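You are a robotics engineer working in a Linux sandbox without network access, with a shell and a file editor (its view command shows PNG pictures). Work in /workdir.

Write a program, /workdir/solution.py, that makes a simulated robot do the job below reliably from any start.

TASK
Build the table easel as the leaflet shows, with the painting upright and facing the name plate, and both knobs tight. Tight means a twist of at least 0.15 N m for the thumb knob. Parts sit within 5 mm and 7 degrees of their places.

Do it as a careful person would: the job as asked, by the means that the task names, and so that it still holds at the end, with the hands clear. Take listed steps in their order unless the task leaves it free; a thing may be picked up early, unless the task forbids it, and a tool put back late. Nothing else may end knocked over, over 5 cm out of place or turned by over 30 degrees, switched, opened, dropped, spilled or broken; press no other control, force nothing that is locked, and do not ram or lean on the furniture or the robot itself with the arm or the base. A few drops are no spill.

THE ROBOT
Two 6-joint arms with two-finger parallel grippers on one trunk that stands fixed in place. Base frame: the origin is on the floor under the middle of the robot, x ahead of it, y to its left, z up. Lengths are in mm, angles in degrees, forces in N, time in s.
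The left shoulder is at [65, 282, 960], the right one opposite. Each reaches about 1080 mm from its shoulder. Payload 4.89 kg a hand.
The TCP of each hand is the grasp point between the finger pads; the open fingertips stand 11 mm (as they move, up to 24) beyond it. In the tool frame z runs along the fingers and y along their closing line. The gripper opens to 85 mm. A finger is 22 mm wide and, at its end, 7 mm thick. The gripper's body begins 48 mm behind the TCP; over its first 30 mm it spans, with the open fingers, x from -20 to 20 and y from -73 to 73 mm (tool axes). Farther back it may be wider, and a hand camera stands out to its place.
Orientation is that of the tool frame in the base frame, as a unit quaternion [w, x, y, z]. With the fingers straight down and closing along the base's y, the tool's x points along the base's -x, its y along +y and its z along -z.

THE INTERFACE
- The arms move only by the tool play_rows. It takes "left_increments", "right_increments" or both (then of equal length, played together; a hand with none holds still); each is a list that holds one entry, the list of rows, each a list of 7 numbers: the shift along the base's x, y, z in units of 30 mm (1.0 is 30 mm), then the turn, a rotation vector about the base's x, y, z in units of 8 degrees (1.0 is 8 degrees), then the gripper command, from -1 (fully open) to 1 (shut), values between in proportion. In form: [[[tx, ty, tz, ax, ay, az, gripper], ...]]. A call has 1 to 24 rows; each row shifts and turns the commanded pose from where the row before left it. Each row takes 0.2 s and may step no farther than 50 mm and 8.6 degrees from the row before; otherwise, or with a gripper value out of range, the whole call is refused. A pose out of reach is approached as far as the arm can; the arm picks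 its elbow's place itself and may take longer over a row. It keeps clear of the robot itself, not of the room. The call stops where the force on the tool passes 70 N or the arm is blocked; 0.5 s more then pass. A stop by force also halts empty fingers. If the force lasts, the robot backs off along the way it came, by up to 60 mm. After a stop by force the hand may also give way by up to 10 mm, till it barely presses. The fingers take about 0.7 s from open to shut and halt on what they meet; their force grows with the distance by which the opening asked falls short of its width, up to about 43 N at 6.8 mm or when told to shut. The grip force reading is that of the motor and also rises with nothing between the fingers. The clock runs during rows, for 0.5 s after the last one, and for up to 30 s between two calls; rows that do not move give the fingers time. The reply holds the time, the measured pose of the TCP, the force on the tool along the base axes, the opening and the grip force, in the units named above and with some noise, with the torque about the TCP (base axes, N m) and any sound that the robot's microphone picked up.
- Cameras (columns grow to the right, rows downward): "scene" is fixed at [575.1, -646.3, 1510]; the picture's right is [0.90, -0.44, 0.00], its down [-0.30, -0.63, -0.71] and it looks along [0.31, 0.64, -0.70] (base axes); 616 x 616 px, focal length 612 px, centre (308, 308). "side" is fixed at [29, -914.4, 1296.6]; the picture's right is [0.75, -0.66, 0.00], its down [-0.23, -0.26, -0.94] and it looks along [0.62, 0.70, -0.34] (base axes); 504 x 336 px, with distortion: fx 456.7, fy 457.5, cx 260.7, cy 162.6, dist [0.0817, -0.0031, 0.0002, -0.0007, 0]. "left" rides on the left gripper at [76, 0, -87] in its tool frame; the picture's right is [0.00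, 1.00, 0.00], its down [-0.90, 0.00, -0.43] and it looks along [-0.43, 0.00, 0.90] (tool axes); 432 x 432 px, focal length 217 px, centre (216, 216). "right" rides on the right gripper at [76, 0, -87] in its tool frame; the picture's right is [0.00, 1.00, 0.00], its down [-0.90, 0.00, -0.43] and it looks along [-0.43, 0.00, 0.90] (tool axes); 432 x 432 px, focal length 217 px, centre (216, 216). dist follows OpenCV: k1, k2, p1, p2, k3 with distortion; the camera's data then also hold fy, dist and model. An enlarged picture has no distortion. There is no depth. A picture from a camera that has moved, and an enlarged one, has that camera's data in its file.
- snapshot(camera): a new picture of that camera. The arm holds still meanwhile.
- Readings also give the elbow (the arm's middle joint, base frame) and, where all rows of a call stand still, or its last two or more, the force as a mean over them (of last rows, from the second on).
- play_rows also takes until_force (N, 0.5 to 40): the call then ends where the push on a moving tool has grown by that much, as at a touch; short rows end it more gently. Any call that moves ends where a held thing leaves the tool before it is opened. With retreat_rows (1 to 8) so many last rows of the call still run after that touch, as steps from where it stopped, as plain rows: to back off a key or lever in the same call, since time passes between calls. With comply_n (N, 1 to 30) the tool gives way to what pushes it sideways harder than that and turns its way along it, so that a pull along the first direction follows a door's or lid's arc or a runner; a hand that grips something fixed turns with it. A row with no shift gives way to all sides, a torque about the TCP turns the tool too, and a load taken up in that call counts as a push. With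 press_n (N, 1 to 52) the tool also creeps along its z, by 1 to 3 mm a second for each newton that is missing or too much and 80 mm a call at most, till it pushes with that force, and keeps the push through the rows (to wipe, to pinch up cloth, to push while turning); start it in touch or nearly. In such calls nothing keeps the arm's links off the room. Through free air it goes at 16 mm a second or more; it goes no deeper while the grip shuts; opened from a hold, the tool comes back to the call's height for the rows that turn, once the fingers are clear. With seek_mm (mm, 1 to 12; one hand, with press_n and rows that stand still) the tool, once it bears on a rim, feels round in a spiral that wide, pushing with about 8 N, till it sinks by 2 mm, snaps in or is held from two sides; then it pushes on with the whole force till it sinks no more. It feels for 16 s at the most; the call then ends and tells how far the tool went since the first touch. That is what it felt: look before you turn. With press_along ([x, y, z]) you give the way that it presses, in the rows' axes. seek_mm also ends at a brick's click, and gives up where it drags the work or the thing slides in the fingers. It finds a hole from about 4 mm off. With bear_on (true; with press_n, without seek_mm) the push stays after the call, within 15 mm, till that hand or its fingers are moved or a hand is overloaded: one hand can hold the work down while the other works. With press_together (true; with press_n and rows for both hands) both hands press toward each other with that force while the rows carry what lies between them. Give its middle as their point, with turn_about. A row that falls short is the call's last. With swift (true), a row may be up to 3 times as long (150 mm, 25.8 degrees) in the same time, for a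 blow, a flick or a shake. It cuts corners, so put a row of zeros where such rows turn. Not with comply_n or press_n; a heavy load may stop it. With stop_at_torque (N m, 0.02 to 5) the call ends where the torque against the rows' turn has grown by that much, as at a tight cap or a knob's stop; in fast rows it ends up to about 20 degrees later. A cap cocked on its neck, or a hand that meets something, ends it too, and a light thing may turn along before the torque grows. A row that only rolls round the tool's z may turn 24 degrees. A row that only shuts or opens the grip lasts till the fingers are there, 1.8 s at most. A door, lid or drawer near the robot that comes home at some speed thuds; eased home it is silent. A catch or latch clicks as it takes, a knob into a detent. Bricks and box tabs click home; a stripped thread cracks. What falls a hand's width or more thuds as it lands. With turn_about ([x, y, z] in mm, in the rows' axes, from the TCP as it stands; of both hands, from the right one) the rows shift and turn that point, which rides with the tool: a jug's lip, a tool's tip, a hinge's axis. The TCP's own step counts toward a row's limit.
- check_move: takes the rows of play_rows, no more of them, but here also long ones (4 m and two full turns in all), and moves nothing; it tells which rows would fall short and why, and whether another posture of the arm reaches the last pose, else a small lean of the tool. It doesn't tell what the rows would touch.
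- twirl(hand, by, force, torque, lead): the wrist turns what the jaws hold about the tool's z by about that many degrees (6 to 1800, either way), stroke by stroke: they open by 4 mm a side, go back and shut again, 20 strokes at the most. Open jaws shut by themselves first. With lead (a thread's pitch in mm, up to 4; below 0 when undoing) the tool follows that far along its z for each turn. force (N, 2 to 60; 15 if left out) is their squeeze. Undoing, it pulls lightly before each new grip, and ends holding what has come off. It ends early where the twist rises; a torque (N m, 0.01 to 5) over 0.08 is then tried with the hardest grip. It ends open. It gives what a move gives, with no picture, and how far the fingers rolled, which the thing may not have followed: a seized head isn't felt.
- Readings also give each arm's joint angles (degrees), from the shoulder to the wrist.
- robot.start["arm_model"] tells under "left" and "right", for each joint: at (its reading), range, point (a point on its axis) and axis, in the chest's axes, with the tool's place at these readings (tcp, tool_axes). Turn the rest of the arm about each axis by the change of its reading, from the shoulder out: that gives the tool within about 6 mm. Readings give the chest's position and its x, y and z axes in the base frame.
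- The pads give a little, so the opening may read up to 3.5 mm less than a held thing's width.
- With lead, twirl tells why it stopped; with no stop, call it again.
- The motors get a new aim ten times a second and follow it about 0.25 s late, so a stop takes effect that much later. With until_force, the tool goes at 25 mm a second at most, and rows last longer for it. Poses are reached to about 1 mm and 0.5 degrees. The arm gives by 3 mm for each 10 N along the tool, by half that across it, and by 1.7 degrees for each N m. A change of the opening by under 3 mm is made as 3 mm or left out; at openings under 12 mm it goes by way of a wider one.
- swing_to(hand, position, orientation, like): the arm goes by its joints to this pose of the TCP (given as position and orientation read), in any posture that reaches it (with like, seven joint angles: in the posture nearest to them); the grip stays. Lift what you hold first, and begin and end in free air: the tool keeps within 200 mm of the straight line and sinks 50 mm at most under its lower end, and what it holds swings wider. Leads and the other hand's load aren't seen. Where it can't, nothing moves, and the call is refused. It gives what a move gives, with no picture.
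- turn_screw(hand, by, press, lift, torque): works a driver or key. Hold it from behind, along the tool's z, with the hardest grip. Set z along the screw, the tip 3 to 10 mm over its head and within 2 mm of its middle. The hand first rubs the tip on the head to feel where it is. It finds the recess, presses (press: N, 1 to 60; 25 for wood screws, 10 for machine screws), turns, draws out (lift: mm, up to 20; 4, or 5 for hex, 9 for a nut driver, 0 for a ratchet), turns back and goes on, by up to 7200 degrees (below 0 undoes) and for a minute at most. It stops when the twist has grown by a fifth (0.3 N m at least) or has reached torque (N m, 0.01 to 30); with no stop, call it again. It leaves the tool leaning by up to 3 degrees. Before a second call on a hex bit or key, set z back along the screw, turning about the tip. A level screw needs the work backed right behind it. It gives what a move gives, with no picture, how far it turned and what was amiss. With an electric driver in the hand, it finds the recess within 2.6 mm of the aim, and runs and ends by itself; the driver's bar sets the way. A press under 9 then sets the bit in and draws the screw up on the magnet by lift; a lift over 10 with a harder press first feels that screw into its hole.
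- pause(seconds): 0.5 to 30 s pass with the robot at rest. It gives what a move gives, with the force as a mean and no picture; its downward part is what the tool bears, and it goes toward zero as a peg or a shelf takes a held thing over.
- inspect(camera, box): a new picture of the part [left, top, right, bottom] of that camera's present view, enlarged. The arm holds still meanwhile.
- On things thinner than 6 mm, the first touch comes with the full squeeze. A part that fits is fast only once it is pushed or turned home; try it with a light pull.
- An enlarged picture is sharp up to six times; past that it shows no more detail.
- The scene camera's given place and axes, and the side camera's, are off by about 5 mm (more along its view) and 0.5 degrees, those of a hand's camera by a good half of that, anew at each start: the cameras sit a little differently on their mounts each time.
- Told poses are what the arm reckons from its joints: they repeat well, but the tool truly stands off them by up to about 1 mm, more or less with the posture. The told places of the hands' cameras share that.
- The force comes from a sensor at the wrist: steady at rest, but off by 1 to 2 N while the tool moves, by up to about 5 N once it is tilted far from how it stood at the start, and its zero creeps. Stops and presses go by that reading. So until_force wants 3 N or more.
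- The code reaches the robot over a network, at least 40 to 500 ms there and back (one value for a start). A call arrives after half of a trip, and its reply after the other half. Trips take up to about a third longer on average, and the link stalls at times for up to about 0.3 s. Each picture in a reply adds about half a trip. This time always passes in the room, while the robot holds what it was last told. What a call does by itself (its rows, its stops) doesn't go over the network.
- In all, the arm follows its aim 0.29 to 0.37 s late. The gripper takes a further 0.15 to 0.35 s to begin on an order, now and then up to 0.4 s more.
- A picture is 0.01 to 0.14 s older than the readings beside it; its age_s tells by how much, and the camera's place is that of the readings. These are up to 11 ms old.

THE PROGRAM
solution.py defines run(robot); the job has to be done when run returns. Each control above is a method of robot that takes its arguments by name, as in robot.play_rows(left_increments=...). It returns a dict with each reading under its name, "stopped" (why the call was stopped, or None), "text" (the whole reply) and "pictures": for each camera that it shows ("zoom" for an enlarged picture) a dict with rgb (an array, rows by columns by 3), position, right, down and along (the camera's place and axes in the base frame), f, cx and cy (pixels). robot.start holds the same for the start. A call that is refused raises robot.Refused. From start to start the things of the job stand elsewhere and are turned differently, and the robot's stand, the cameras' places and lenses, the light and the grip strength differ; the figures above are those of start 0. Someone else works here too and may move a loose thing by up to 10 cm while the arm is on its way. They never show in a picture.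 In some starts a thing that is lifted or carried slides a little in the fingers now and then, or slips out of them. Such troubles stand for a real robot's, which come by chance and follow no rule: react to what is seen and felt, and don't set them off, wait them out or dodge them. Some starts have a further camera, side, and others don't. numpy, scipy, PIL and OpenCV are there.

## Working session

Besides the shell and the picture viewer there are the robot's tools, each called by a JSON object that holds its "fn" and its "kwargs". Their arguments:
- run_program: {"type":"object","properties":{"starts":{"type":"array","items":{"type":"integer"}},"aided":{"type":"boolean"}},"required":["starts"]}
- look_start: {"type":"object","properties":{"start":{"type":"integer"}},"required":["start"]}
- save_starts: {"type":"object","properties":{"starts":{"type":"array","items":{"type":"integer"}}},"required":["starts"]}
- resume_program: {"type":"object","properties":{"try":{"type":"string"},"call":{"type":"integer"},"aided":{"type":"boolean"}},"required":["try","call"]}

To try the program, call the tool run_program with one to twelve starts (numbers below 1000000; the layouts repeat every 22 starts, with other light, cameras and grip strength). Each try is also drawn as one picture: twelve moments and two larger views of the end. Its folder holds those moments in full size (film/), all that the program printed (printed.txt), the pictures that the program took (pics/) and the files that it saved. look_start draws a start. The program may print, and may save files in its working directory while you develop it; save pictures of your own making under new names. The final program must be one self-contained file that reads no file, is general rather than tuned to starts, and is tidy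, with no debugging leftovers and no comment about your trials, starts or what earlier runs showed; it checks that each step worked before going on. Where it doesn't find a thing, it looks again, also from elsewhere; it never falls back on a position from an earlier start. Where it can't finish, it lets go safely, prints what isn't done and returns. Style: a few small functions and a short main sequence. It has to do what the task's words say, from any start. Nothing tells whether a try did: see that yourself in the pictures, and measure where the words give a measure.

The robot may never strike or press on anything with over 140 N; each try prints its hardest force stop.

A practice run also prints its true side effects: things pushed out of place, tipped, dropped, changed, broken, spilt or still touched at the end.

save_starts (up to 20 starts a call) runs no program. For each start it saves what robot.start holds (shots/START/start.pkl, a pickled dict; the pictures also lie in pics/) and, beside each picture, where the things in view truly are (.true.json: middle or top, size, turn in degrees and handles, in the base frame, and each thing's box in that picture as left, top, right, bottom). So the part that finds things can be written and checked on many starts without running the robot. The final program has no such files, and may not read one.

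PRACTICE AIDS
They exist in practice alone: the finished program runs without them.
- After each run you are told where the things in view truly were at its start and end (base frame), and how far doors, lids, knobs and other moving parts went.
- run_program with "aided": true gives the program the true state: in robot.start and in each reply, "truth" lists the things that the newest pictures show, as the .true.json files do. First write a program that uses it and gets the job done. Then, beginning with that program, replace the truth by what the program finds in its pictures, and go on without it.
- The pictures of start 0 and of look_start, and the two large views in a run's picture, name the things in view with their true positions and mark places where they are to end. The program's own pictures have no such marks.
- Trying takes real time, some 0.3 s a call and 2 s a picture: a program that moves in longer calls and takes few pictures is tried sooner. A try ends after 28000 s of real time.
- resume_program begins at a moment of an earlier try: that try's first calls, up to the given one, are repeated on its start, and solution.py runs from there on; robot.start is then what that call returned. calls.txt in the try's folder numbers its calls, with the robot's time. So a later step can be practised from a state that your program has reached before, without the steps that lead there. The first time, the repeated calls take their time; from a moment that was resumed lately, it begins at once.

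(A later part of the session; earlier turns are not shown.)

```bash
cd /workdir/dev; cat a_geometry.py b_vision.py
```

```text
"""Builds the table easel: posts, collars, ledge, painting, clamp bar, rail, knobs, crest, plate.

Poses are 4 x 4 matrices in the base frame (mm, degrees). A part's frame lies in the middle of
its underside, with x along its length and -y toward its front.
"""
from contextlib import suppress
from functools import cache, cached_property
from itertools import islice, product

import cv2
import numpy as np
from numpy.linalg import inv, norm
from numpy.lib.stride_tricks import sliding_window_view
from scipy.ndimage import gaussian_filter1d, maximum_filter, maximum_filter1d
from scipy.spatial.transform import Rotation

TABLE = 740.0
X, Y, Z = np.eye(3)


class Trouble(Exception):
    """A step did not work out; lost is a part that is not where it was thought to be."""

    def __init__(self, text, lost=None):
        super().__init__(text)
        self.lost = lost


# ---------------------------------------------------------------- poses

def shift(x=0.0, y=0.0, z=0.0):
    T = np.eye(4)
    T[:3, 3] = x, y, z
    return T


def turn(vector, about=(0, 0, 0)):
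    """Rotation by a rotation vector (degrees) about a point."""
    T = np.eye(4)
    T[:3, :3] = Rotation.from_rotvec(vector, degrees=True).as_matrix()
    T[:3, 3] = about - T[:3, :3] @ about
    return T


def carry(T, points):
    return np.asarray(points, float) @ T[:3, :3].T + T[:3, 3]


def gap(A, B):
    """Shift and rotation vector that lead from pose A to pose B."""
    return B[:3, 3] - A[:3, 3], Rotation.from_matrix(B[:3, :3] @ A[:3, :3].T).as_rotvec(degrees=True)


def line(A, B, step=40.0, angle=7.0):
    """Evenly spaced poses from A (left out) to B."""
    d, r = gap(A, B)
    n = int(max(norm(d) / step, norm(r) / angle)) + 1
    return [shift(*d * k / n) @ turn(r * k / n, A[:3, 3]) @ A for k in range(1, n + 1)]


def heading(T):
    return np.degrees(np.arctan2(T[1, 0], T[0, 0]))


def upright(T):
    return T[2, 2] > 0.9995


def over(T, height):
    """A tool pose drawn back upward, square to the line along which the fingers close."""
    up = Z - T[2, 1] * T[:3, 1]
    return shift(*height * up / norm(up)) @ T


def tool(point, yaw=0.0, lean=0.0):
    """Fingers down at a point; they lean toward the heading yaw, away from the camera."""
    return shift(*point) @ turn(yaw * Z) @ turn((180 - lean) * Y)


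def twist(slide=(0, 0, 0), axis=(0, 0, 0), about=(0, 0, 0)):
    """A small motion: a slide (mm) and a turn (degrees) about a point."""
    w = np.radians(axis)
    return np.r_[slide - np.cross(w, about), w]


def flow(motion):
    """The rigid motion that a twist leads to."""
    v, w = motion[:3], motion[3:]
    return shift(*v + np.cross(w, v) / 2 + np.cross(w, np.cross(w, v)) / 6) @ turn(np.degrees(w))


# ---------------------------------------------------------------- the parts' shapes

def oblong(lx, ly, z, x=0.0, y=0.0):
    return np.array([(x + a * lx / 2, y + b * ly / 2, z) for a, b in ((1, 1), (-1, 1), (-1, -1), (1, -1))])


def circle(r, z, n=12):
    a = (np.arange(n) + 0.5) * 2 * np.pi / n
    return np.c_[r * np.cos(a), r * np.sin(a), np.full(n, z)]


def edge(a, b, face, other, outline=False):
    """Samples along an edge: point, step to the next, normals of both faces, seen only as an outline."""
    n = max(2, round(norm(b - a) / 0.7))
    rest = np.r_[(b - a) / (n + 1), face / norm(face), other / norm(other), outline]
    return [np.r_[a + (b - a) * (k + 1) / (n + 1), rest] for k in range(n)]


def loft(*rings, round_=False):
    """Edges of the convex body that spans these polygons."""
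    rings = np.array(rings)
    along = np.roll(rings, -1, 1) - rings
    sides = np.cross(along[:-1], np.diff(rings, axis=0))
    cap = np.cross(along[0, 0], along[0, 1])
    faces = [np.tile(-cap, (rings.shape[1], 1)), *sides, np.tile(cap, (rings.shape[1], 1))]
    out = []
    for i, k in product(range(len(rings)), range(rings.shape[1])):
        out += edge(rings[i, k], rings[i, k] + along[i, k], faces[i][k], faces[i + 1][k])
        if i:
            out += edge(rings[i - 1, k], rings[i, k], faces[i][k], faces[i][k - 1], round_)
    return out


def block(lx, ly, top, bottom=0.0):
    return loft(oblong(lx, ly, bottom), oblong(lx, ly, top))


def rim(ring, normal=Z):
    return [s for a, b in zip(ring, np.roll(ring, -1, 0)) for s in edge(a, b, normal, normal)]


def bores(ring, depth, places):
    """Rims of holes that go right through, at these places along x."""
    return [s for x in places for s in rim(ring + (x, 0, depth)) + rim(ring + (x, 0, 0), -Z)]


SPAN = 88.0                              # posts to either side of the easel's middle
POST_LINE, SLOT_LINE = 7.0, -37.3        # sockets and name plate slot in the base
SHOULDER = 166.0                         # a post's wood; the stud stands on it
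HOLE, MORTISE = oblong(15.4, 15.4, 0), oblong(21.4, 7.4, 0)
DISC = circle(25, 0, n=24)[:, [1, 2, 0]] + (0, 0, 36)
STAMP = [oblong(64 - d, 18.6 - d, -3.1)[:, [0, 2, 1]] + 22 * Z for d in (0, 2.4)]
# Edges of one half of the open gripper that its own camera sees (tool frame).
JAW = np.array([
    [(11, -49.72, -25.5), (11, -49.47, 4.88)], [(11, -44.35, -25.72), (11, -44.37, 4.74)],
    [(11, -48.59, -26.97), (11, -44.59, -26.75)], [(8.56, -50.05, 10.81), (8.56, -44.48, 10.44)],
    [(-11, -42.97, -25.28), (-11, -42.98, 2.79)], [(4.98, -42.98, 10.74), (-5.01, -42.98, 10.74)],
    [(18.16, -31, -48.18), (18.16, -20.95, -59.94)], [(18.39, -39.55, -56.09), (18.39, -32.43, -64.44)],
    [(11.37, -14.59, -49.74), (11.37, -8.04, -49.75)], [(11.43, -6.96, -49.99), (11.43, -1.05, -51.58)],
    [(7.51, -66.49, -34.04), (7.51, -60.69, -31.85)], [(-10.05, -59.61, -54.09), (-10.05, -61.07, -42.72)]])
EDGES = {
    'base': block(230, 110, 30) + rim(oblong(72, 7.4, 30, 0, SLOT_LINE))
    + rim(oblong(15, 15, 30, SPAN, POST_LINE)) + rim(oblong(15, 15, 30, -SPAN, POST_LINE)),
    'post': loft(oblong(10, 10, 0), oblong(14, 14, 2), oblong(14, 14, SHOULDER - 2.7), oblong(10.4, 10.4, SHOULDER))
    + loft(circle(3, SHOULDER), circle(3, 184.6), circle(2, 186), round_=True),
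    'collar': block(27.5, 27.5, 19.75, 0.25) + bores(HOLE, 20, [0]),
    'ledge': block(220, 42, 18) + bores(HOLE, 18, [-SPAN, SPAN]) + rim(oblong(133, 10.6, 18)),
    'painting': block(130, 6, 90),
    'bar': block(220, 28, 16) + bores(HOLE, 16, [-SPAN, SPAN]) + rim(oblong(133, 10.6, 0), -Z),
    'rail': block(220, 26, 12) + bores(circle(4, 0, n=16), 12, [-SPAN, SPAN]) + bores(MORTISE, 12, [0]),
    'knob': loft(circle(13.5, 5.5), circle(13.5, 16), circle(9, 20), round_=True)
    + loft(circle(7.9, 0), circle(7.9, 5.5), round_=True) + rim(circle(3.5, 0), -Z),
    'crest': block(22, 7, 9) + block(30, 12, 15, 9) + loft(DISC - 6 * Y, DISC + 6 * Y, round_=True),
    'plate': block(70, 6, 34) + [s for ring in STAMP for s in rim(ring, -Y)],
    'post block': block(170, 60, 26),
    'panel block': block(170, 110, 18),
    'leaflet': block(196, 426, 268),
    'fingers': [s for a, b in np.r_[JAW, JAW * (1, -1, 1)] for s in edge(a, b, X, X)],
}
EDGES = {kind: np.array(samples) for kind, samples in EDGES.items()}
OUTLINE = {kind: samples[::13, :3] for kind, samples in EDGES.items()}
SIZE = {kind: np.ptp(samples[:, :3], axis=0) for kind, samples in EDGES.items()}
# Solid boxes of each kind of part: length, width, bottom, top.
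SOLIDS = {kind: [(lx, ly, 0, lz)] for kind, (lx, ly, lz) in SIZE.items()}
SOLIDS['fingers'] = []
SOLIDS['leaflet'] = [(196, 426, 0, 90), (132, 426, 90, 180), (68, 426, 180, 268)]
SOLIDS['post'] = [(10, 10, 0, SHOULDER), (14, 14, 2, SHOULDER - 3), (4.2, 4.2, SHOULDER, 184.6)]
SOLIDS['knob'] = [(11, 11, 0, 20), (19, 19, 5.5, 16), (26, 7, 5.5, 16), (7, 26, 5.5, 16)]
SOLIDS['crest'] = [(22, 7, 0, 9), (30, 12, 9, 56), (48, 12, 29, 43), (12, 12, 56, 60)]


class Part:
    def __init__(self, kind, T):
        self.kind, self.T = kind, T

    def at(self, x=0.0, y=0.0, z=0.0):
        return carry(self.T, (x, y, z))

    def middle(self):
        return self.at(z=SIZE[self.kind][2] / 2)

    def points(self):
        return carry(self.T, OUTLINE[self.kind])


class Solids:
    """The boxes of some parts, for questions of distance and of sight."""

    def __init__(self, parts):
        boxes = [(inv(p.T @ shift(z=(lo + hi) / 2)), (lx / 2, ly / 2, (hi - lo) / 2))
                 for p in parts for lx, ly, lo, hi in SOLIDS[p.kind]]
        self.frames = np.array([b[0] for b in boxes]).reshape(-1, 4, 4)
        self.half = np.array([b[1] for b in boxes]).reshape(-1, 1, 3)

    def local(self, points):
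        return points @ self.frames[:, :3, :3].transpose(0, 2, 1) + self.frames[:, None, :3, 3]

    def distance(self, points):
        out = np.abs(self.local(points)) - self.half
        return (norm(np.maximum(out, 0), axis=2) + np.minimum(out.max(2), 0)).min(0, initial=1e3)

    def clearance(self, balls):
        """The least distance of these balls from the solids and the table."""
        return (np.minimum(self.distance(balls[:, :3]), balls[:, 2] - TABLE) - balls[:, 3]).min()

    def hide(self, eye, points):
        start, half = self.local(eye[None]), self.half - 0.3
        ray = self.local(points) - start + 1e-9
        a, b = (-half - start) / ray, (half - start) / ray
        enter, leave = np.minimum(a, b).max(2), np.maximum(a, b).min(2)
        return ((enter < leave) & (enter < 1) & (leave > 0)).any(0)


# ---------------------------------------------------------------- the arm's shape

UPPER, FORE, ASIDE, WRIST, HAND = 425.0, 392.2, 133.3, 100.0, 242.0


def joints(side, T):
    """Swing, upper arm, elbow, wrist pitch, wrist yaw and roll (radians), or None if out of reach."""
    z = T[:3, 2]
    w = T[:3, 3] - HAND * z - (60, side * 420, 960)
    if np.hypot(w[0], w[1]) < 280:
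        return None
    swing = np.arctan2(w[1], w[0]) + side * np.arcsin(ASIDE / np.hypot(w[0], w[1]))
    ahead, left = np.array([[np.cos(swing), np.sin(swing), 0], [-np.sin(swing), np.cos(swing), 0]])
    link = np.array([-z[2] * left[1], z[2] * left[0], z[0] * left[1] - z[1] * left[0]])
    link /= norm(link) + 1e-9
    r, h = (w - WRIST * link) @ ahead, w[2] - WRIST * link[2]
    bend = (r * r + h * h - UPPER ** 2 - FORE ** 2) / (2 * UPPER * FORE)
    pitch = np.arctan2(link[2], link @ ahead)
    roll = np.arctan2(T[:3, 1] @ link, -T[:3, 0] @ link)
    if not -0.8 < bend < 0.985 or abs(roll) > 2.95 or abs(z @ left) > 0.88 or not -1.0 < pitch < 1.5:
        return None
    elbow = np.arccos(bend)
    upper = np.arctan2(r, h) - np.arctan2(FORE * np.sin(elbow), UPPER + FORE * bend)
    return np.array([swing, upper, elbow, pitch, np.arcsin(z @ left), roll])


def links(side, q):
    """Tool pose and the balls (x, y, z, radius) of forearm and wrist at these joint angles."""
    swing, upper, elbow, pitch, yaw, roll = q
    ahead, left = np.array([[np.cos(swing), np.sin(swing), 0], [-np.sin(swing), np.cos(swing), 0]])
    knee = (60, side * 420, 960) + UPPER * (np.sin(upper) * ahead + np.cos(upper) * Z)
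    end = knee + FORE * (np.sin(upper + elbow) * ahead + np.cos(upper + elbow) * Z)
    link = np.cos(pitch) * ahead + np.sin(pitch) * Z
    z = np.cos(yaw) * (np.sin(pitch) * ahead - np.cos(pitch) * Z) + np.sin(yaw) * left
    across = np.cos(yaw) * left - np.sin(yaw) * (np.sin(pitch) * ahead - np.cos(pitch) * Z)
    first = end - side * ASIDE * left
    T = shift(*first + WRIST * link + HAND * z)
    T[:3, :3] = np.c_[np.sin(roll) * across - np.cos(roll) * link, np.cos(roll) * across + np.sin(roll) * link, z]
    balls = np.r_[np.linspace(knee, end, 9), np.linspace(end + side * 30 * left, first, 5),
                  np.linspace(first - 30 * link, first + WRIST * link, 4), [first + WRIST * link - 30 * z]]
    return T, np.c_[balls, np.full(len(balls), 52.0)]


def fingertip(opening):
    """How far the fingertips stand beyond the TCP."""
    return np.sqrt(57.0 ** 2 - (opening / 2 - 5) ** 2) - 32.0


@cache
def gripper(opening):
    """Balls (x, y, z, radius) of the gripper in the tool frame."""
    tip, y = fingertip(opening), opening / 2
    finger = [(x, y + 3.5, tip - 3.5 - 7 * k, 3.6) for x in (-7.5, 0, 7.5) for k in range(5)]
    finger += [(x, y + dy, tip - dz, r) for x in (-6, 6)
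               for dy, dz, r in ((8, 27, 7), (12, 40, 9), (22, 50, 11))]
    finger += [(x, dy, z, 13) for x in (-7, 7) for dy, z in
               ((10, -61), (28, -61), (44 + y * 0.38, tip - 66), (48 + y * 0.28, -75), (46 + y * 0.3, -92))]
    finger += [(x, y + 10 + k * (6 - y), tip - 42 - k * (14 + tip), 9) for x in (-10, 10) for k in (0, 0.3, 0.6)]
    body = [(0, 0, -85, 27), (0, 0, -112, 39)] + [(0, 0, z, 43) for z in (-140, -170, -200)]
    body += [(x, dy, z, 13) for dy in (-7, 7) for x, z in ((-45, -102), (-45, -120), (50, -125))]
    body += [(x, dy, z, 12) for dy in (-9, 9) for x, z in ((80, -97), (73, -107), (87, -109), (80, -118))]
    return np.r_[finger, np.array(finger) * (1, -1, 1, 1), body]


def placed(T, balls):
    return np.c_[carry(T, balls[:, :3]), balls[:, 3]]


# ---------------------------------------------------------------- fitting parts to pictures

class View:
    """A picture, its camera's pose, and the balls of the robot that may hide things in it."""

    def __init__(self, picture, eye, balls):
        self.rgb, self.eye, self.balls = picture['rgb'], eye, balls
        self.f, self.centre = picture['f'], np.array([picture['cx'], picture['cy']]) - 0.5

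    @cached_property
    def image(self):
        return 16 * np.sqrt(self.rgb.astype(np.float32) + 8)

    def project(self, points):
        p = carry(inv(self.eye), points)
        return self.centre + self.f * p[..., :2] / np.maximum(p[..., 2:], 1)

    def sample(self, pixels):
        u, v = np.clip(pixels, -9, 9999).astype(np.float32).reshape(len(pixels), -1, 2).transpose(2, 0, 1)
        values = cv2.remap(self.image, u, v, cv2.INTER_LINEAR, borderMode=cv2.BORDER_REPLICATE)
        return values.reshape(*pixels.shape[:-1], 3)

    def shows(self, points, border=5):
        """Which points lie in the picture and not behind the robot."""
        pixels = self.project(points)
        inside = ((pixels > border) & (pixels < np.array(self.rgb.shape[1::-1]) - border)).all(1)
        rays, balls = points[inside] - self.eye[:3, 3], self.balls[:, :3] - self.eye[:3, 3]
        along = np.clip(rays @ balls.T, 0, (rays ** 2).sum(1, keepdims=True)) / norm(rays, axis=1, keepdims=True)
        miss = (balls ** 2).sum(1) - 2 * along * (rays @ balls.T) / norm(rays, axis=1, keepdims=True) + along ** 2
        inside[inside] = (miss > (self.balls[:, 3] + 1) ** 2).all(1)
        return inside


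def visible_edges(part, view, others):
    """Points, some 2 pixels apart, and directions of those edges of a part that the view shows."""
    samples, eye = EDGES[part.kind], view.eye[:3, 3]
    sight = carry(inv(part.T), eye) - samples[:, :3]
    one, two = ((samples[:, k:k + 3] * sight).sum(1) / norm(sight, axis=1) for k in (6, 9))
    samples = samples[(one * two < 0) | ((np.minimum(one, two) > 0.2) & (samples[:, 12] == 0))]
    points, directions = carry(part.T, samples[:, :3]), samples[:, 3:6] @ part.T[:3, :3].T
    run = np.cumsum(np.minimum(norm(view.project(points + directions) - view.project(points), axis=1), 2))
    seen = np.diff(run // 2, prepend=0) > 0
    seen[seen] = view.shows(points[seen])
    seen[seen] = ~Solids([part, *others]).hide(eye, points[seen])
    return points[seen], directions[seen]


def edge_profiles(part, views, others, reach, most=800):
    """For visible edge points: pixels moved per unit twist, and the contrast across the edge."""
    gains, profiles = [np.zeros((0, 6))], [np.zeros((0, 2 * reach + 1))]
    edges = [visible_edges(part, view, others) for view in views]
    every = sum(len(points) for points, _ in edges) // most + 1
    for view, (points, directions) in zip(views, edges):
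        points, directions = points[::every], directions[::every]
        if not len(points):
            continue
        pixels = view.project(points)
        along = view.project(points + directions) - pixels
        along /= norm(along, axis=1, keepdims=True) + 1e-9
        across = along[:, ::-1] * (1, -1)
        gain = np.stack([((view.project(points + 0.01 * e) - pixels) * across).sum(1) for e in (X, Y, Z)], 1) * 100
        grid = (pixels[:, None, None] + np.arange(-reach - 3, reach + 4)[:, None, None] * across[:, None, None]
                + np.arange(-2, 3)[:, None] * along[:, None, None])
        contrast = norm(gaussian_filter1d(view.sample(grid).mean(2), 1.0, axis=1, order=1), axis=2)[:, 3:-3]
        gains.append(np.c_[gain, np.cross(points, gain)])
        profiles.append(contrast)
    return np.vstack(gains), np.vstack(profiles)


def edge_offsets(profiles, width):
    """Where the nearest clear edge lies in each profile (pixels), and how much it is trusted."""
    reach, rows = profiles.shape[1] // 2, np.arange(len(profiles))
    middle = profiles[:, 1:-1]
    peaks = middle * (middle >= profiles[:, :-2]) * (middle > profiles[:, 2:])
    best = (peaks * np.exp(-0.5 * (np.arange(1 - reach, reach) / width) ** 2)).argmax(1)
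    a, b, c = (profiles[rows, best + k] for k in range(3))
    offsets = best + 1 - reach + np.clip(0.5 * (c - a) / (2 * b - a - c + 1e-6), -0.5, 0.5)
    clear = peaks[rows, best] ** 2 / (peaks[rows, best] ** 2 + 3.0 ** 2)
    return offsets, clear / (1 + (offsets / (0.6 * width)) ** 2) ** 2


def say(gains):
    """Each edge point's share in telling the freedoms apart: a few end points may outweigh a long side."""
    share = (gains @ inv(gains.T @ gains + 30 * np.eye(gains.shape[1])) * gains).sum(1)
    share = np.minimum(share, 15 * share.mean()) + 0.25 * share.mean()
    return share / share.sum()


def best_steps(part, views, others, freedoms):
    """Distinct moves within the freedoms, best first, that lay the most edge points on contrast."""
    gains = edge_profiles(part, views, others, 1)[0] @ freedoms.T
    if len(gains) < 8:
        return
    reach = int(min(150, np.abs(gains).sum(1).max())) + 4
    chosen = np.searchsorted(np.cumsum(say(gains)), np.arange(0.5, 250) / 250)
    gains, profiles = gains[chosen], edge_profiles(part, views, others, reach)[1][chosen]
    spans, pitch = np.percentile(np.abs(gains), 90, axis=0), 1.5
    while np.prod(2 * (spans // pitch) + 1) > 12000:
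        pitch *= 1.1
    slack = int(pitch * 0.5)
    support = maximum_filter1d(profiles / (profiles + 6.0), 2 * slack + 1, axis=1)
    support = gaussian_filter1d(support, 0.5 + slack / 2, axis=1)
    axes = [np.arange(-n, n + 1) / max(n, 1) for n in spans // pitch]
    grid = np.stack(np.meshgrid(*axes), -1).reshape(-1, len(axes))
    columns = np.clip(np.rint(grid @ gains.T).astype(int) + reach, 0, 2 * reach)
    score = support[np.arange(len(gains)), columns].mean(1) * (1 - 0.02 * (grid ** 2).sum(1))
    while score.max() > 0:
        best = score.argmax()
        yield grid[best]
        score[np.percentile(np.abs(columns - columns[best]), 85, axis=1) < 1.5 * pitch + 2] = 0


def match(part, views, others, freedoms=None):
    """The share of a part's visible edges that the views show where they should be."""
    gains, profiles = edge_profiles(part, views, others, 9)
    if len(gains) < 8:
        return 0.0
    offsets, trust = edge_offsets(profiles, 1.5)
    return np.average((trust > 0.12) / (1 + (offsets / 1.3) ** 6), weights=None if freedoms is None else say(gains @ freedoms.T))


def fit(part, views, others, freedoms, tries=4, noise=2.0):
    """Moves a part onto its edges in the views, and gives its match there.

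    freedoms are twists, each as large as its doubt; noise is the doubt of an edge point in pixels.
    """
    freedoms, best = np.array(freedoms), (0.0, 0.0, part.T)
    for moved in islice(best_steps(part, views, others, freedoms), tries):
        guess = Part(part.kind, flow(moved @ freedoms) @ part.T)
        moved = moved + 0.3 * next(best_steps(guess, views, others, 0.3 * freedoms), 0)
        for width in (4.0, 3.0, 2.0, 2.0, 1.5):
            guess.T = flow(moved @ freedoms) @ part.T
            gains, profiles = edge_profiles(guess, views, others, 9)
            offsets, trust = edge_offsets(profiles, width)
            gains = gains @ freedoms.T
            weighted = gains.T * trust / noise ** 2
            moved += np.linalg.solve(weighted @ gains + np.eye(len(moved)), weighted @ offsets - moved)
        guess.T = flow(moved @ freedoms) @ part.T
        quality = match(guess, views, others, freedoms)
        best = max(best, (quality - 0.003 * moved @ moved, quality, guess.T), key=lambda option: option[0])
        if quality > 0.97:
            break
    _, quality, part.T = best
    return quality


def lying(part, mm=8.0, degrees=5.0, tilt=0.3, height=0.3):
    """Freedoms of a part that rests on something level: the doubts of place, turn, tilt and height."""
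    foot = part.at()
    return [twist(mm * X), twist(mm * Y), twist(axis=degrees * Z, about=part.middle()), twist(height * Z),
            twist(axis=tilt * X, about=foot), twist(axis=tilt * Y, about=foot)]


def true_lens(picture, mount):
    """Where a hand's camera truly sits in the tool frame, from how it sees the open fingers."""
    view, fingers = View(picture, mount, np.zeros((0, 4))), Part('fingers', np.eye(4))
    fit(fingers, [view], [], [twist(mm) for mm in (7 * X, 5 * Y, 9 * Z)])
    freedoms = [twist(2 * e) for e in (X, Y, Z)] + [twist(axis=0.25 * e, about=mount[:3, 3]) for e in (X, Y, Z)]
    quality = fit(fingers, [view], [], freedoms, noise=0.5)
    return inv(fingers.T) @ mount if quality > 0.7 else None
```

```bash
cd /workdir/dev; cat c_robot.py d_plan.py
```

```text
# ---------------------------------------------------------------- the hands

def camera_pose(picture):
    T = shift(*picture['position'])
    T[:3, :3] = Rotation.from_matrix(np.c_[picture['right'], picture['down'], picture['along']]).as_matrix()
    return T


class Hand:
    """One arm with its gripper and camera."""

    def __init__(self, cell, name, side):
        self.cell, self.name, self.side = cell, name, side
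        self.aim = self.pose()                                  # the commanded pose
        self.opening, self.asked = 85.0, 85.0
        self.held = self.hold = None                            # a part, and its pose in the tool frame
        self.source = None                                      # where the held part came from
        self.picture = cell.robot.start['pictures'][name]
        self.mount = inv(self.aim) @ camera_pose(self.picture)  # the camera as told
        self.lens = self.mount                                  # the camera as calibrated
        self.home = tool((440, side * 400, 1060))

    def reading(self, what):
        return self.cell.readings[f'{self.name}_{what}']

    def pose(self):
        T = shift(*self.reading('position'))
        T[:3, :3] = Rotation.from_quat(np.roll(self.reading('orientation'), -1)).as_matrix()
        return T

    def balls(self, T=None, opening=None):
        """The balls of gripper, wrist and forearm with the tool at T; None if out of reach."""
        q = joints(self.side, self.aim if T is None else T)
        if q is None and T is not None:
            return None
        balls = placed(self.aim if T is None else T, gripper(self.opening if opening is None else opening))
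        return balls if q is None else np.r_[balls, links(self.side, q)[1]]

    def occluders(self, T):
        """The gripper's balls that stand before its own camera."""
        balls = gripper(self.opening)
        return placed(T, balls[norm(balls[:, :3] - self.lens[:3, 3], axis=1) > 45])

    def room(self, T, solids, opening=None, load=None):
        """The least distance of the arm at T, and of its load (tool frame), from the solids."""
        balls = self.balls(T, opening)
        if balls is None:
            return -1e3
        if load is not None:
            balls = np.r_[balls, np.c_[carry(T, load), np.zeros(len(load))]]
        return (np.minimum(solids.distance(balls[:, :3]), balls[:, 2] - TABLE + 4) - balls[:, 3]).min()

    def note(self, reply):
        self.cell.readings.update(reply)
        if self.held:
            self.held.T = self.pose() @ self.hold
        return reply['stopped']

    def follow(self, poses, rest=0, **options):
        """Plays rows through these poses and tells why they stopped early, if they did."""
        poses = list(poses) + [poses[-1] if poses else self.aim] * rest
        for i in range(0, len(poses), 24):
            path = [self.aim] + poses[i:i + 24]
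            rows = [[*(d / 30).tolist(), *(r / 8).tolist(), 1 - self.asked / 42.5]
                    for d, r in map(gap, path, path[1:])]
            stopped = self.note(self.cell.robot.play_rows(**{f'{self.name}_increments': [rows]}, **options))
            self.aim = self.pose() if stopped else path[-1]
            if stopped and "row's line" in stopped:
                way = path[-1][:3, 3] - path[0][:3, 3]
                self.aim = shift(*way * (way @ (self.aim - path[0])[:3, 3]) / (way @ way)) @ path[0]
            if self.held and ('left the tool' in (stopped or '') or self.reading('opening') < self.opening - 3.5):
                self.slipped()
            if stopped:
                return stopped
        return None

    def slipped(self):
        """Gives the load up for lost, unless the fingers have caught it again by its top."""
        part, self.held = self.held, None
        self.follow([], rest=4)
        self.opening = max(0.0, float(self.reading('opening')))
        if self.opening > 2.5:
            top = carry(self.aim, fingertip(self.opening) * Z)[2] + 10
            self.held, self.hold = part, inv(self.aim) @ shift(z=top - part.points()[:, 2].max()) @ part.T
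        raise Trouble(f'the {part.kind} slipped in the fingers', part)

    def move(self, T, step=40.0, rest=0):
        """Goes straight to T."""
        self.glide(line(self.aim, T, step), rest)

    def glide(self, poses, rest=0):
        stopped = self.follow(poses, rest)
        if stopped:
            raise Trouble(f'the {self.name} hand {stopped}')

    def open(self, opening):
        self.asked = float(np.clip(opening, 0, 85))
        self.follow([self.aim])
        self.opening = float(np.clip(self.reading('opening'), 0, 85))

    def raised(self, T, height):
        """Joint angles for T lifted by this much, and drawn in as far as the reach demands."""
        inward = (60, self.side * 420, T[2, 3]) - T[:3, 3]
        for pull in range(0, 260, 20):
            q = joints(self.side, shift(*height * Z + pull * inward / norm(inward)) @ T)
            if q is not None:
                return q
        raise Trouble(f'the {self.name} hand cannot reach there')

    def route(self, goal):
        """Poses that lead to the goal, over the lowest height that clears everything."""
        solids = self.cell.solids(but=[self.held])
        load = carry(self.hold, OUTLINE[self.held.kind]) if self.held else None
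        ends = [self.room(T, solids, load=load) for T in (self.aim, goal)]
        best = (-1e9, None)
        for height in (0, 830, 880, 930, 980, 1030, 1080, 1130, 1180):
            stops = [self.raised(T, max(0, h - T[2, 3])) for T, h in
                     ((self.aim, 0), (self.aim, height), (goal, height), (goal, 0))]
            path = []
            for a, b in zip(stops, stops[1:]):
                n = int(np.abs((b - a) * (1000, 900, 600, 400, 400, 200)).sum() / 22) + 1
                path += [links(self.side, a + (b - a) * k / n)[0] for k in range(1, n + 1)]
            spare = min(self.room(T, solids, load=load) - min(25, *(end - 2 + 0.25 * norm((T - E)[:3, 3])
                        for end, E in zip(ends, (self.aim, goal)))) for T in path)
            best = max(best, (spare, path), key=lambda option: option[0])
            if spare >= 0:
                break
        rows = [self.aim]
        for T, following in zip(best[1], best[1][1:]):
            d, r = gap(rows[-1], following)
            if norm(d) > 44 or norm(r) > 8:
                rows += line(rows[-1], T, 46, 8.3)
        return rows[1:] + line(rows[-1], goal, 46, 8.3)

    def travel(self, goal, rest=0):
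        """Goes to the goal through free air, with the other hand at home."""
        for other in self.cell.hands:
            if other is not self and goal is not self.home and norm((other.aim - other.home)[:3, 3]) > 5:
                other.travel(other.home)
        self.glide(self.route(goal), rest)
        d, r = gap(self.aim, self.pose())
        if rest and (norm(d) > 1.5 or norm(r) > 0.6):
            self.aim = self.pose()
            self.move(goal, rest=rest)

    def look(self, points=None, margin=0.0):
        """A picture from the hand's camera, enlarged to these points if any are given."""
        box = window(self.picture, self.aim @ self.lens, points, margin)
        picture = self.cell.robot.inspect(camera=self.name, box=box)['pictures']['zoom']
        T = camera_pose(picture) @ inv(self.mount)
        view = View(picture, T @ self.lens, self.occluders(T))
        view.tool = T
        return view


def window(picture, eye, points, margin):
    """The square of a camera's picture that holds these points and a margin (mm) around them."""
    size = picture['rgb'].shape[0]
    if points is None:
        return [0, 0, size, size]
    p = carry(inv(eye), points)
    pixels = np.clip((picture['cx'], picture['cy']) + picture['f'] * p[:, :2] / np.maximum(p[:, 2:], 1), 0, size)
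    side = int(np.clip(np.ptp(pixels, axis=0).max() + 2 * margin * picture['f'] / p[:, 2].mean(), size / 5, size))
    left, top = np.clip((pixels.min(0) + pixels.max(0) - side) / 2, 0, size - side).astype(int).tolist()
    return [left, top, left + side, top + side]


class Cell:
    """The robot and what it knows of the table."""

    def __init__(self, robot):
        self.robot, self.readings = robot, dict(robot.start)
        self.parts, self.seated, self.table = {}, [], None
        self.hands = [Hand(self, 'left', 1), Hand(self, 'right', -1)]

    def others(self, *but):
        return [part for part in self.parts.values() if part not in but]

    def solids(self, but=()):
        return Solids(self.others(*but))

    def look(self, points=None, margin=0.0):
        """A picture from the scene camera, enlarged to these points if any are given."""
        start = self.robot.start['pictures']['scene']
        box = window(start, camera_pose(start), points, margin)
        picture = self.robot.inspect(camera='scene', box=box)['pictures']['zoom']
        return View(picture, camera_pose(picture), np.vstack([hand.balls() for hand in self.hands]))


# ---------------------------------------------------------------- planning

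SOCKET = 6.0                             # the sockets' floor above the table
# The leaflet's steps in order: each part's seat in the base's frame.
SEATS = {
    'post 1': (SPAN, POST_LINE, SOCKET), 'post 2': (-SPAN, POST_LINE, SOCKET),
    'collar 1': (SPAN, POST_LINE, 30), 'collar 2': (-SPAN, POST_LINE, 30),
    'ledge': (0, POST_LINE, 50),
    'painting': (0, POST_LINE, 56),
    'bar': (0, POST_LINE, 137),
    'rail': (0, POST_LINE, SOCKET + SHOULDER),
    'knob 1': (SPAN, POST_LINE, SOCKET + SHOULDER + 12), 'knob 2': (-SPAN, POST_LINE, SOCKET + SHOULDER + 12),
    'crest': (0, POST_LINE, SOCKET + SHOULDER + 3),
    'plate': (0, SLOT_LINE, 20),
}
# Heights above the table at which a part's underside is clear of everything that it goes onto.
ENTRY = {'post': 30, 'painting': 68, 'crest': SOCKET + SHOULDER + 12, 'plate': 30}
ENTRY.update(dict.fromkeys(('collar', 'ledge', 'bar', 'rail', 'knob'), SOCKET + 186))
# Turns about z under which a part looks the same.
ALIKE = {'post': (0, 90, 180, 270), 'collar': (0, 90, 180, 270), 'knob': range(0, 360, 30),
         'ledge': (0, 180), 'bar': (0, 180), 'rail': (0, 180), 'crest': (0, 180)}
FLAT = ('collar', 'knob', 'ledge', 'bar', 'rail')
LIFT = 30.0


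class Grip:
    """Where the tool stands in a part's frame, the width that it holds, and how awkward that is."""

    def __init__(self, point, yaw, lean, width, depth=None, floor=2.5, cost=0.0):
        s, c = abs(np.sin(np.radians(lean))), np.cos(np.radians(lean))
        if depth is None:                # as deep as the floor allows
            depth = (point[2] - floor - 11 * s) / c
        self.T = tool(point, yaw, lean) @ shift(z=depth - fingertip(width))
        self.lean, self.width, self.open = lean, width, min(width + 18, 85)
        self.cost = cost + abs(lean) / 10


def bar_grips(width, height):
    return [Grip((x, 0, height / 2), yaw, lean, width, cost=abs(x) / 20)
            for x in (0, -20, 20, -45, 45) for yaw in (0, 180) for lean in (0, 15, 30, -15, -30)]


def hole_grips(kind, y, hole):
    """Grips for dragging: a corner of one finger in a square hole, the other finger outside."""
    half, grips = SIZE[kind] / 2, []
    for end, lean in product((1, -1), (25, 35, 42)):
        s, c = np.sin(np.radians(lean)), np.cos(np.radians(lean))
        for out, wall in ((end * X, half[0] - SPAN), (Y, half[1] - y), (-Y, half[1] + y)):
            width = wall - hole / 2
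            for ahead in (np.cross(out, Z), np.cross(Z, out)):
                corner = ((end * SPAN, y, 2 * half[2] + 1.2 - hole * s * c) + out * (wall - width / 2)
                          + ahead * hole * (s * s - 0.5))
                yaw = np.degrees(np.arctan2(ahead[1], ahead[0]))
                grips.append(Grip(corner + 11 * (c * ahead + s * Z), yaw, lean, width, 0, cost=40 / width))
                grips[-1].open = width + 8
    return grips


GRIPS = {
    'post': [Grip((0, 0, SHOULDER - 18), yaw, lean, 14, 14) for yaw in ALIKE['post'] for lean in (0, 15, 30, 40)],
    'collar': [Grip((0, 0, 12), yaw, lean, 28) for yaw in ALIKE['collar'] for lean in (0, 20, 35, 42, -35, -42)],
    'knob': [Grip((0, 0, 11), yaw, lean, 26, floor=4 - abs(lean) / 25) for yaw in ALIKE['knob'] for lean in (0, 20, 38, -35)],
    'ledge': bar_grips(42, 18), 'bar': bar_grips(28, 16), 'rail': bar_grips(26, 12),
    'painting': [Grip((x, 0, 77), yaw, lean, 6, 13, cost=abs(x) / 20)
                 for x in (0, -30, 30) for yaw in (0, 180) for lean in (0, 15, 30)],
    'crest': [Grip((0, 0, 42), yaw, lean, 12, 12) for yaw in (0, 180) for lean in (0, 15, 30, 40)]
    + [Grip((0, 0, 36), yaw, lean, 50, 10, cost=6) for yaw in (90, 270) for lean in (0, 25)],
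    'plate': [Grip((0, 0, 25), 90, lean, 70, floor=13) for lean in (15, 22, 30, 40)]
    + [Grip((0, 0, 25), 270, -36, 70, floor=13)],
}
DRAGS = {'base': hole_grips('base', POST_LINE, 15), 'ledge': hole_grips('ledge', 0, 15.4),
         'bar': hole_grips('bar', 0, 15.4)}


# Points at which a fallen part may be pinched.
PINCHES = {kind: [(x, 0, SIZE[kind][2] / 2) for x in (0, -35, 35, -65, 65)] for kind in ('ledge', 'bar', 'rail')}
PINCHES |= {'post': [(0, 0, z) for z in (145, 120, 90)], 'collar': [(0, 0, 10)], 'knob': [(0, 0, 11)],
            'crest': [(0, 0, 36)], 'plate': [(0, 0, 20)], 'painting': list(product((0, -54, 54), [0], (79, 45, 11)))}
# Turns that lay a part on the table in ways that it keeps, the most useful first.
RESTS = dict.fromkeys(FLAT, (0 * X, 90 * Y, -90 * Y, 90 * X, -90 * X, 180 * X))
RESTS |= {'post': RESTS['bar'][1:5], 'crest': (90 * X, -90 * X), 'plate': (0 * X, -90 * X, 90 * X, 180 * X),
          'painting': RESTS['bar'][:3]}
PAD = np.array([(x, 0, -z) for x, z in product(range(-10, 11, 2), range(1, 28, 2)) if abs(x) < z + 8])


@cache
def pinches(kind):
    """Tool poses in a part's frame, from all round it, each with the width that it holds."""
    poses, middle = [], Z * SIZE[kind][2] / 2
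    for axis, frame in enumerate((turn(90 * Z), np.eye(4), turn(90 * X))):
        width = SIZE[kind][axis]
        for point, yaw, lean in product(PINCHES[kind] if width < 76 else [], (0, 180), range(0, 360, 15)):
            centre = np.where(np.arange(3) == axis, middle, point)
            poses.append((shift(*centre) @ frame @ tool((0, 0, 0), yaw, lean) @ shift(z=11 - fingertip(width)), width))
    return poses


def free_grips(kind, places):
    """Grips that suit a part in each of these places (pose, solids), as deep as what bears it allows."""
    body, margin = Solids([Part(kind, np.eye(4))]), min(2.2, SIZE[kind].min() / 5)
    for T, width in pinches(kind):
        upward = [pose[2, :3] @ T[:3, 2] for pose, _ in places]
        if max(upward) > -0.4:
            continue
        for pose, solids in places * 2:
            T = inv(pose) @ over(pose @ T, max(0, margin - solids.clearance(placed(pose @ T, gripper(width)))))
        pads = [carry(T, PAD + (0, side * (width / 2 - 1.5), fingertip(width))) for side in (1, -1)]
        cover = 4 * min((body.distance(pad) < 0).sum() for pad in pads)
        balls = np.vstack([placed(inv(pose) @ over(pose @ T, up), gripper(width + 4))
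                           for (pose, _), up in product(places, (0, 12, 24))])
        if cover > 15 and (body.distance(balls[:, :3]) > balls[:, 3] + 1).all():
            cost = 300 / cover + norm(T[:3, 3] - Z * SIZE[kind][2] / 2) / 25 + sum(12 * (1 + u) ** 2 for u in upward)
            grip = Grip((0, 0, 0), 0, 0, width, 0, cost=cost + 10)
            grip.T = T
            yield grip


def strain(hand, poses, solids, opening):
    """How awkward these tool poses are for the arm; infinite if out of reach or in collision."""
    angles = [joints(hand.side, T) for T in poses]
    if any(q is None for q in angles):
        return np.inf
    room = min(hand.room(T, solids, opening) for T in poses)
    elbow, roll = np.degrees(min(q[2] for q in angles)), np.degrees(max(abs(q[5]) for q in angles))
    return np.inf if room < 2 else max(0, 35 - elbow) / 5 + (roll / 110) ** 3 + max(0, 6 - room)


def plan_carry(cell, part, goal, rise, before, after, seating=True):
    """The best (cost, hand, grip, goal) to lift a part from among 'before' and lower it among 'after'.

    Without 'before', only the setting down is planned.
    """
    plain = not before or (upright(part.T) and upright(goal))
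    best, grips = (np.inf, None, None, None), GRIPS[part.kind] if plain else []
    if not (seating and (plain or part.kind in FLAT)):
        grips = [*grips, *free_grips(part.kind, [(part.T, before), (goal, after)])]
    for grip, hand in product(grips, cell.hands):
        if grip.cost >= best[0] or (seating and part.kind == 'knob' and grip.lean):
            continue
        cost = grip.cost
        if before:
            cost += strain(hand, [over(part.T @ grip.T, z) for z in (0, LIFT)], before, grip.open)
        for yaw in ALIKE.get(part.kind, (0,)) if seating and before else (0,):
            if cost < best[0]:
                end = goal @ turn(yaw * Z)
                poses = [shift(z=z) @ end @ grip.T for z in np.linspace(0, rise, int(rise / 35) + 2)]
                total = cost + strain(hand, poses, after, min(grip.width + 8, 85))
                best = min(best, (total, hand, grip, end), key=lambda option: option[0])
    return best


def plan_seating(cell, name, site, away=(), source=None):
    """plan_carry for a step, with the easel built up to it on this site and some parts away."""
    part, done = cell.parts[name], list(SEATS)[:list(SEATS).index(name)]
    built = [Part('base', site)] + [Part(cell.parts[n].kind, site @ shift(*SEATS[n])) for n in done]
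    solids = Solids(built + cell.others(part, *away, *(cell.parts[n] for n in done + ['base'])))
    rise = ENTRY[part.kind] - SEATS[name][2] + 22
    source = source or (None if part in away else part)
    return plan_carry(cell, source or part, site @ shift(*SEATS[name]), rise, source and solids, solids)


def plan_drag(cell, part, goal, away=()):
    """The best (cost, hand, grip) to drag a part to the goal by one of its holes."""
    path, solids = [part.T] + line(part.T, goal, 30, 10), cell.solids(but=[part, *away])
    path += [shift(z=15) @ part.T, shift(z=15) @ goal]
    options = [(grip.cost + strain(hand, [T @ grip.T for T in path], solids, grip.open), hand, grip)
               for grip, hand in product(DRAGS[part.kind], cell.hands)]
    return min([(np.inf, None, None)] + options, key=lambda option: option[0])


def sweep(part, goal):
    return Solids([Part(part.kind, T) for T in [part.T] + line(part.T, goal, 20, 8)])


def on_table(cell, points, margin):
    return ((points[..., :2] > cell.table[0] + margin) & (points[..., :2] < cell.table[1] - margin)).all()


def choose_site(cell):
    """Where both arms can work on the base, and the parts that have to make way for it."""
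    base, options = cell.parts['base'], []
    others = cell.others(base)
    outlines = [part.points() for part in others]
    spots = [shift(x, y, TABLE) @ turn((heading(base.T) + yaw) * Z)
             for x, y, yaw in product(range(660, 841, 20), range(-160, 161, 20), range(-90, 91, 15))]
    for site in [base.T] + spots:
        posts = carry(site, [SEATS['post 1'], SEATS['post 2']])
        left, right = (norm(posts[:, :2] - (60, y), axis=1) for y in (420, -420))
        stretch = max(left.mean(), right.mean(), np.minimum(left, right).max())
        if stretch > 870 or not on_table(cell, Part('base', site).points(), 8):
            continue
        swept = sweep(base, site)
        tower = Solids([Part('rail', site @ shift(y=POST_LINE))])
        away = [part for part, outline in zip(others, outlines) if swept.distance(outline).min() < 10
                or (part.kind in FLAT and tower.distance(part.at()[None])[0] < 70)]
        if all(part.kind in FLAT for part in away):
            d, r = gap(base.T, site)
            cost = 10 * len(away) + norm(d) / 50 + norm(r) / 30 + max(0, max(stretch, right.max()) - 830) / 8
            options.append((cost, site, away))
    best, tried = (np.inf, None, None), 0
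    for cost, site, away in sorted(options, key=lambda option: option[0]):
        if site is not base.T:
            cost += plan_drag(cell, base, site, away)[0]
        for name in ('plate', 'knob 1', 'knob 2', 'painting', 'crest', *list(SEATS)[:5], 'bar', 'rail'):
            if cost < best[0]:
                step = plan_seating(cell, name, site, away)[0]
                if np.isinf(step) and cell.parts[name].kind in FLAT:
                    step = 10 + plan_seating(cell, name, site, [*away, cell.parts[name]])[0]
                cost += step * 0.5
        best = min(best, (cost, site, away), key=lambda option: option[0])
        tried += np.isfinite(best[0])
        if tried >= 12:
            break
    if best[1] is None:
        raise Trouble('there is no place for the base within reach of both arms')
    return best[1:]


def resting(kind, way):
    """A part turned this way and laid on the table's plane, with its middle over the origin."""
    part = Part(kind, turn(way))
    return shift(*-part.middle()[:2], TABLE - part.points()[:, 2].min()) @ part.T


def free_spots(cell, part, site, rest):
    """A part at places on the table, nearest first, that are out of the way."""
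    taken, swept, here = cell.solids(but=[part]), sweep(cell.parts['base'], site), part.middle()
    pitch, margin, yaws = (25, 24, range(0, 360, 30)) if upright(rest) else (60, 45, range(0, 360, 45))
    if part.kind == 'knob' and upright(rest) and upright(part.T):
        yaws = (heading(part.T),)
    spots = [(np.hypot(x - here[0], y - here[1]) + abs((yaw - heading(part.T) + 180) % 360 - 180) / 2, x, y, yaw)
             for x, y, yaw in product(range(600, 976, pitch), range(-650, 651, pitch), yaws)]
    for _, x, y, yaw in sorted(spots):
        spot = Part(part.kind, shift(x, y) @ turn(yaw * Z) @ rest)
        if np.hypot(x - 60, abs(y) - 420) < 940 and on_table(cell, spot.points(), margin):
            if min(taken.distance(spot.points()).min(), swept.distance(spot.points()).min()) > margin:
                yield spot


def can_turn(cell, part, rest, solids):
    """Whether a hand can take the part so as to lay it down in this way."""
    grips = free_grips(part.kind, [(part.T, solids), (rest, Solids([]))])
    return any(strain(hand, [part.T @ grip.T], solids, grip.open) < np.inf for grip in grips for hand in cell.hands)


def plan_relocation(cell, name, site):
    """The (spot, hand, grip) that brings a part nearest to being seated; no hand means a drag."""
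    part, solids = cell.parts[name], cell.solids(but=[cell.parts[name]])
    outlines = np.vstack([other.points() for other in cell.others(part)])
    rests = [resting(part.kind, way) for way in RESTS[part.kind]]
    rests = [rest for rest in rests if (upright(rest) and upright(part.T)) or can_turn(cell, part, rest, solids)]
    wishes = (lambda spot: upright(spot.T) and plan_seating(cell, name, site, source=spot)[0] < 9,
              lambda spot: plan_seating(cell, name, site, source=spot)[1],
              lambda spot: not upright(spot.T) and can_turn(cell, spot, resting(part.kind, 0 * X), solids),
              lambda spot: norm(spot.middle() - part.middle()) > 50 and norm(spot.middle()[:2] - (60, 0)) < 800)
    for wish, rest in product(wishes, rests):
        for spot in islice(filter(wish, free_spots(cell, part, site, rest)), 150):
            _, hand, grip, _ = plan_carry(cell, part, spot.T, LIFT, solids, solids, seating=False)
            if hand or (part.kind in DRAGS and upright(part.T) and upright(spot.T)
                        and sweep(part, spot.T).distance(outlines).min() > 8 and plan_drag(cell, part, spot.T)[1]):
                return spot.T, hand, grip
    raise Trouble(f'the {name} is out of reach')
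```

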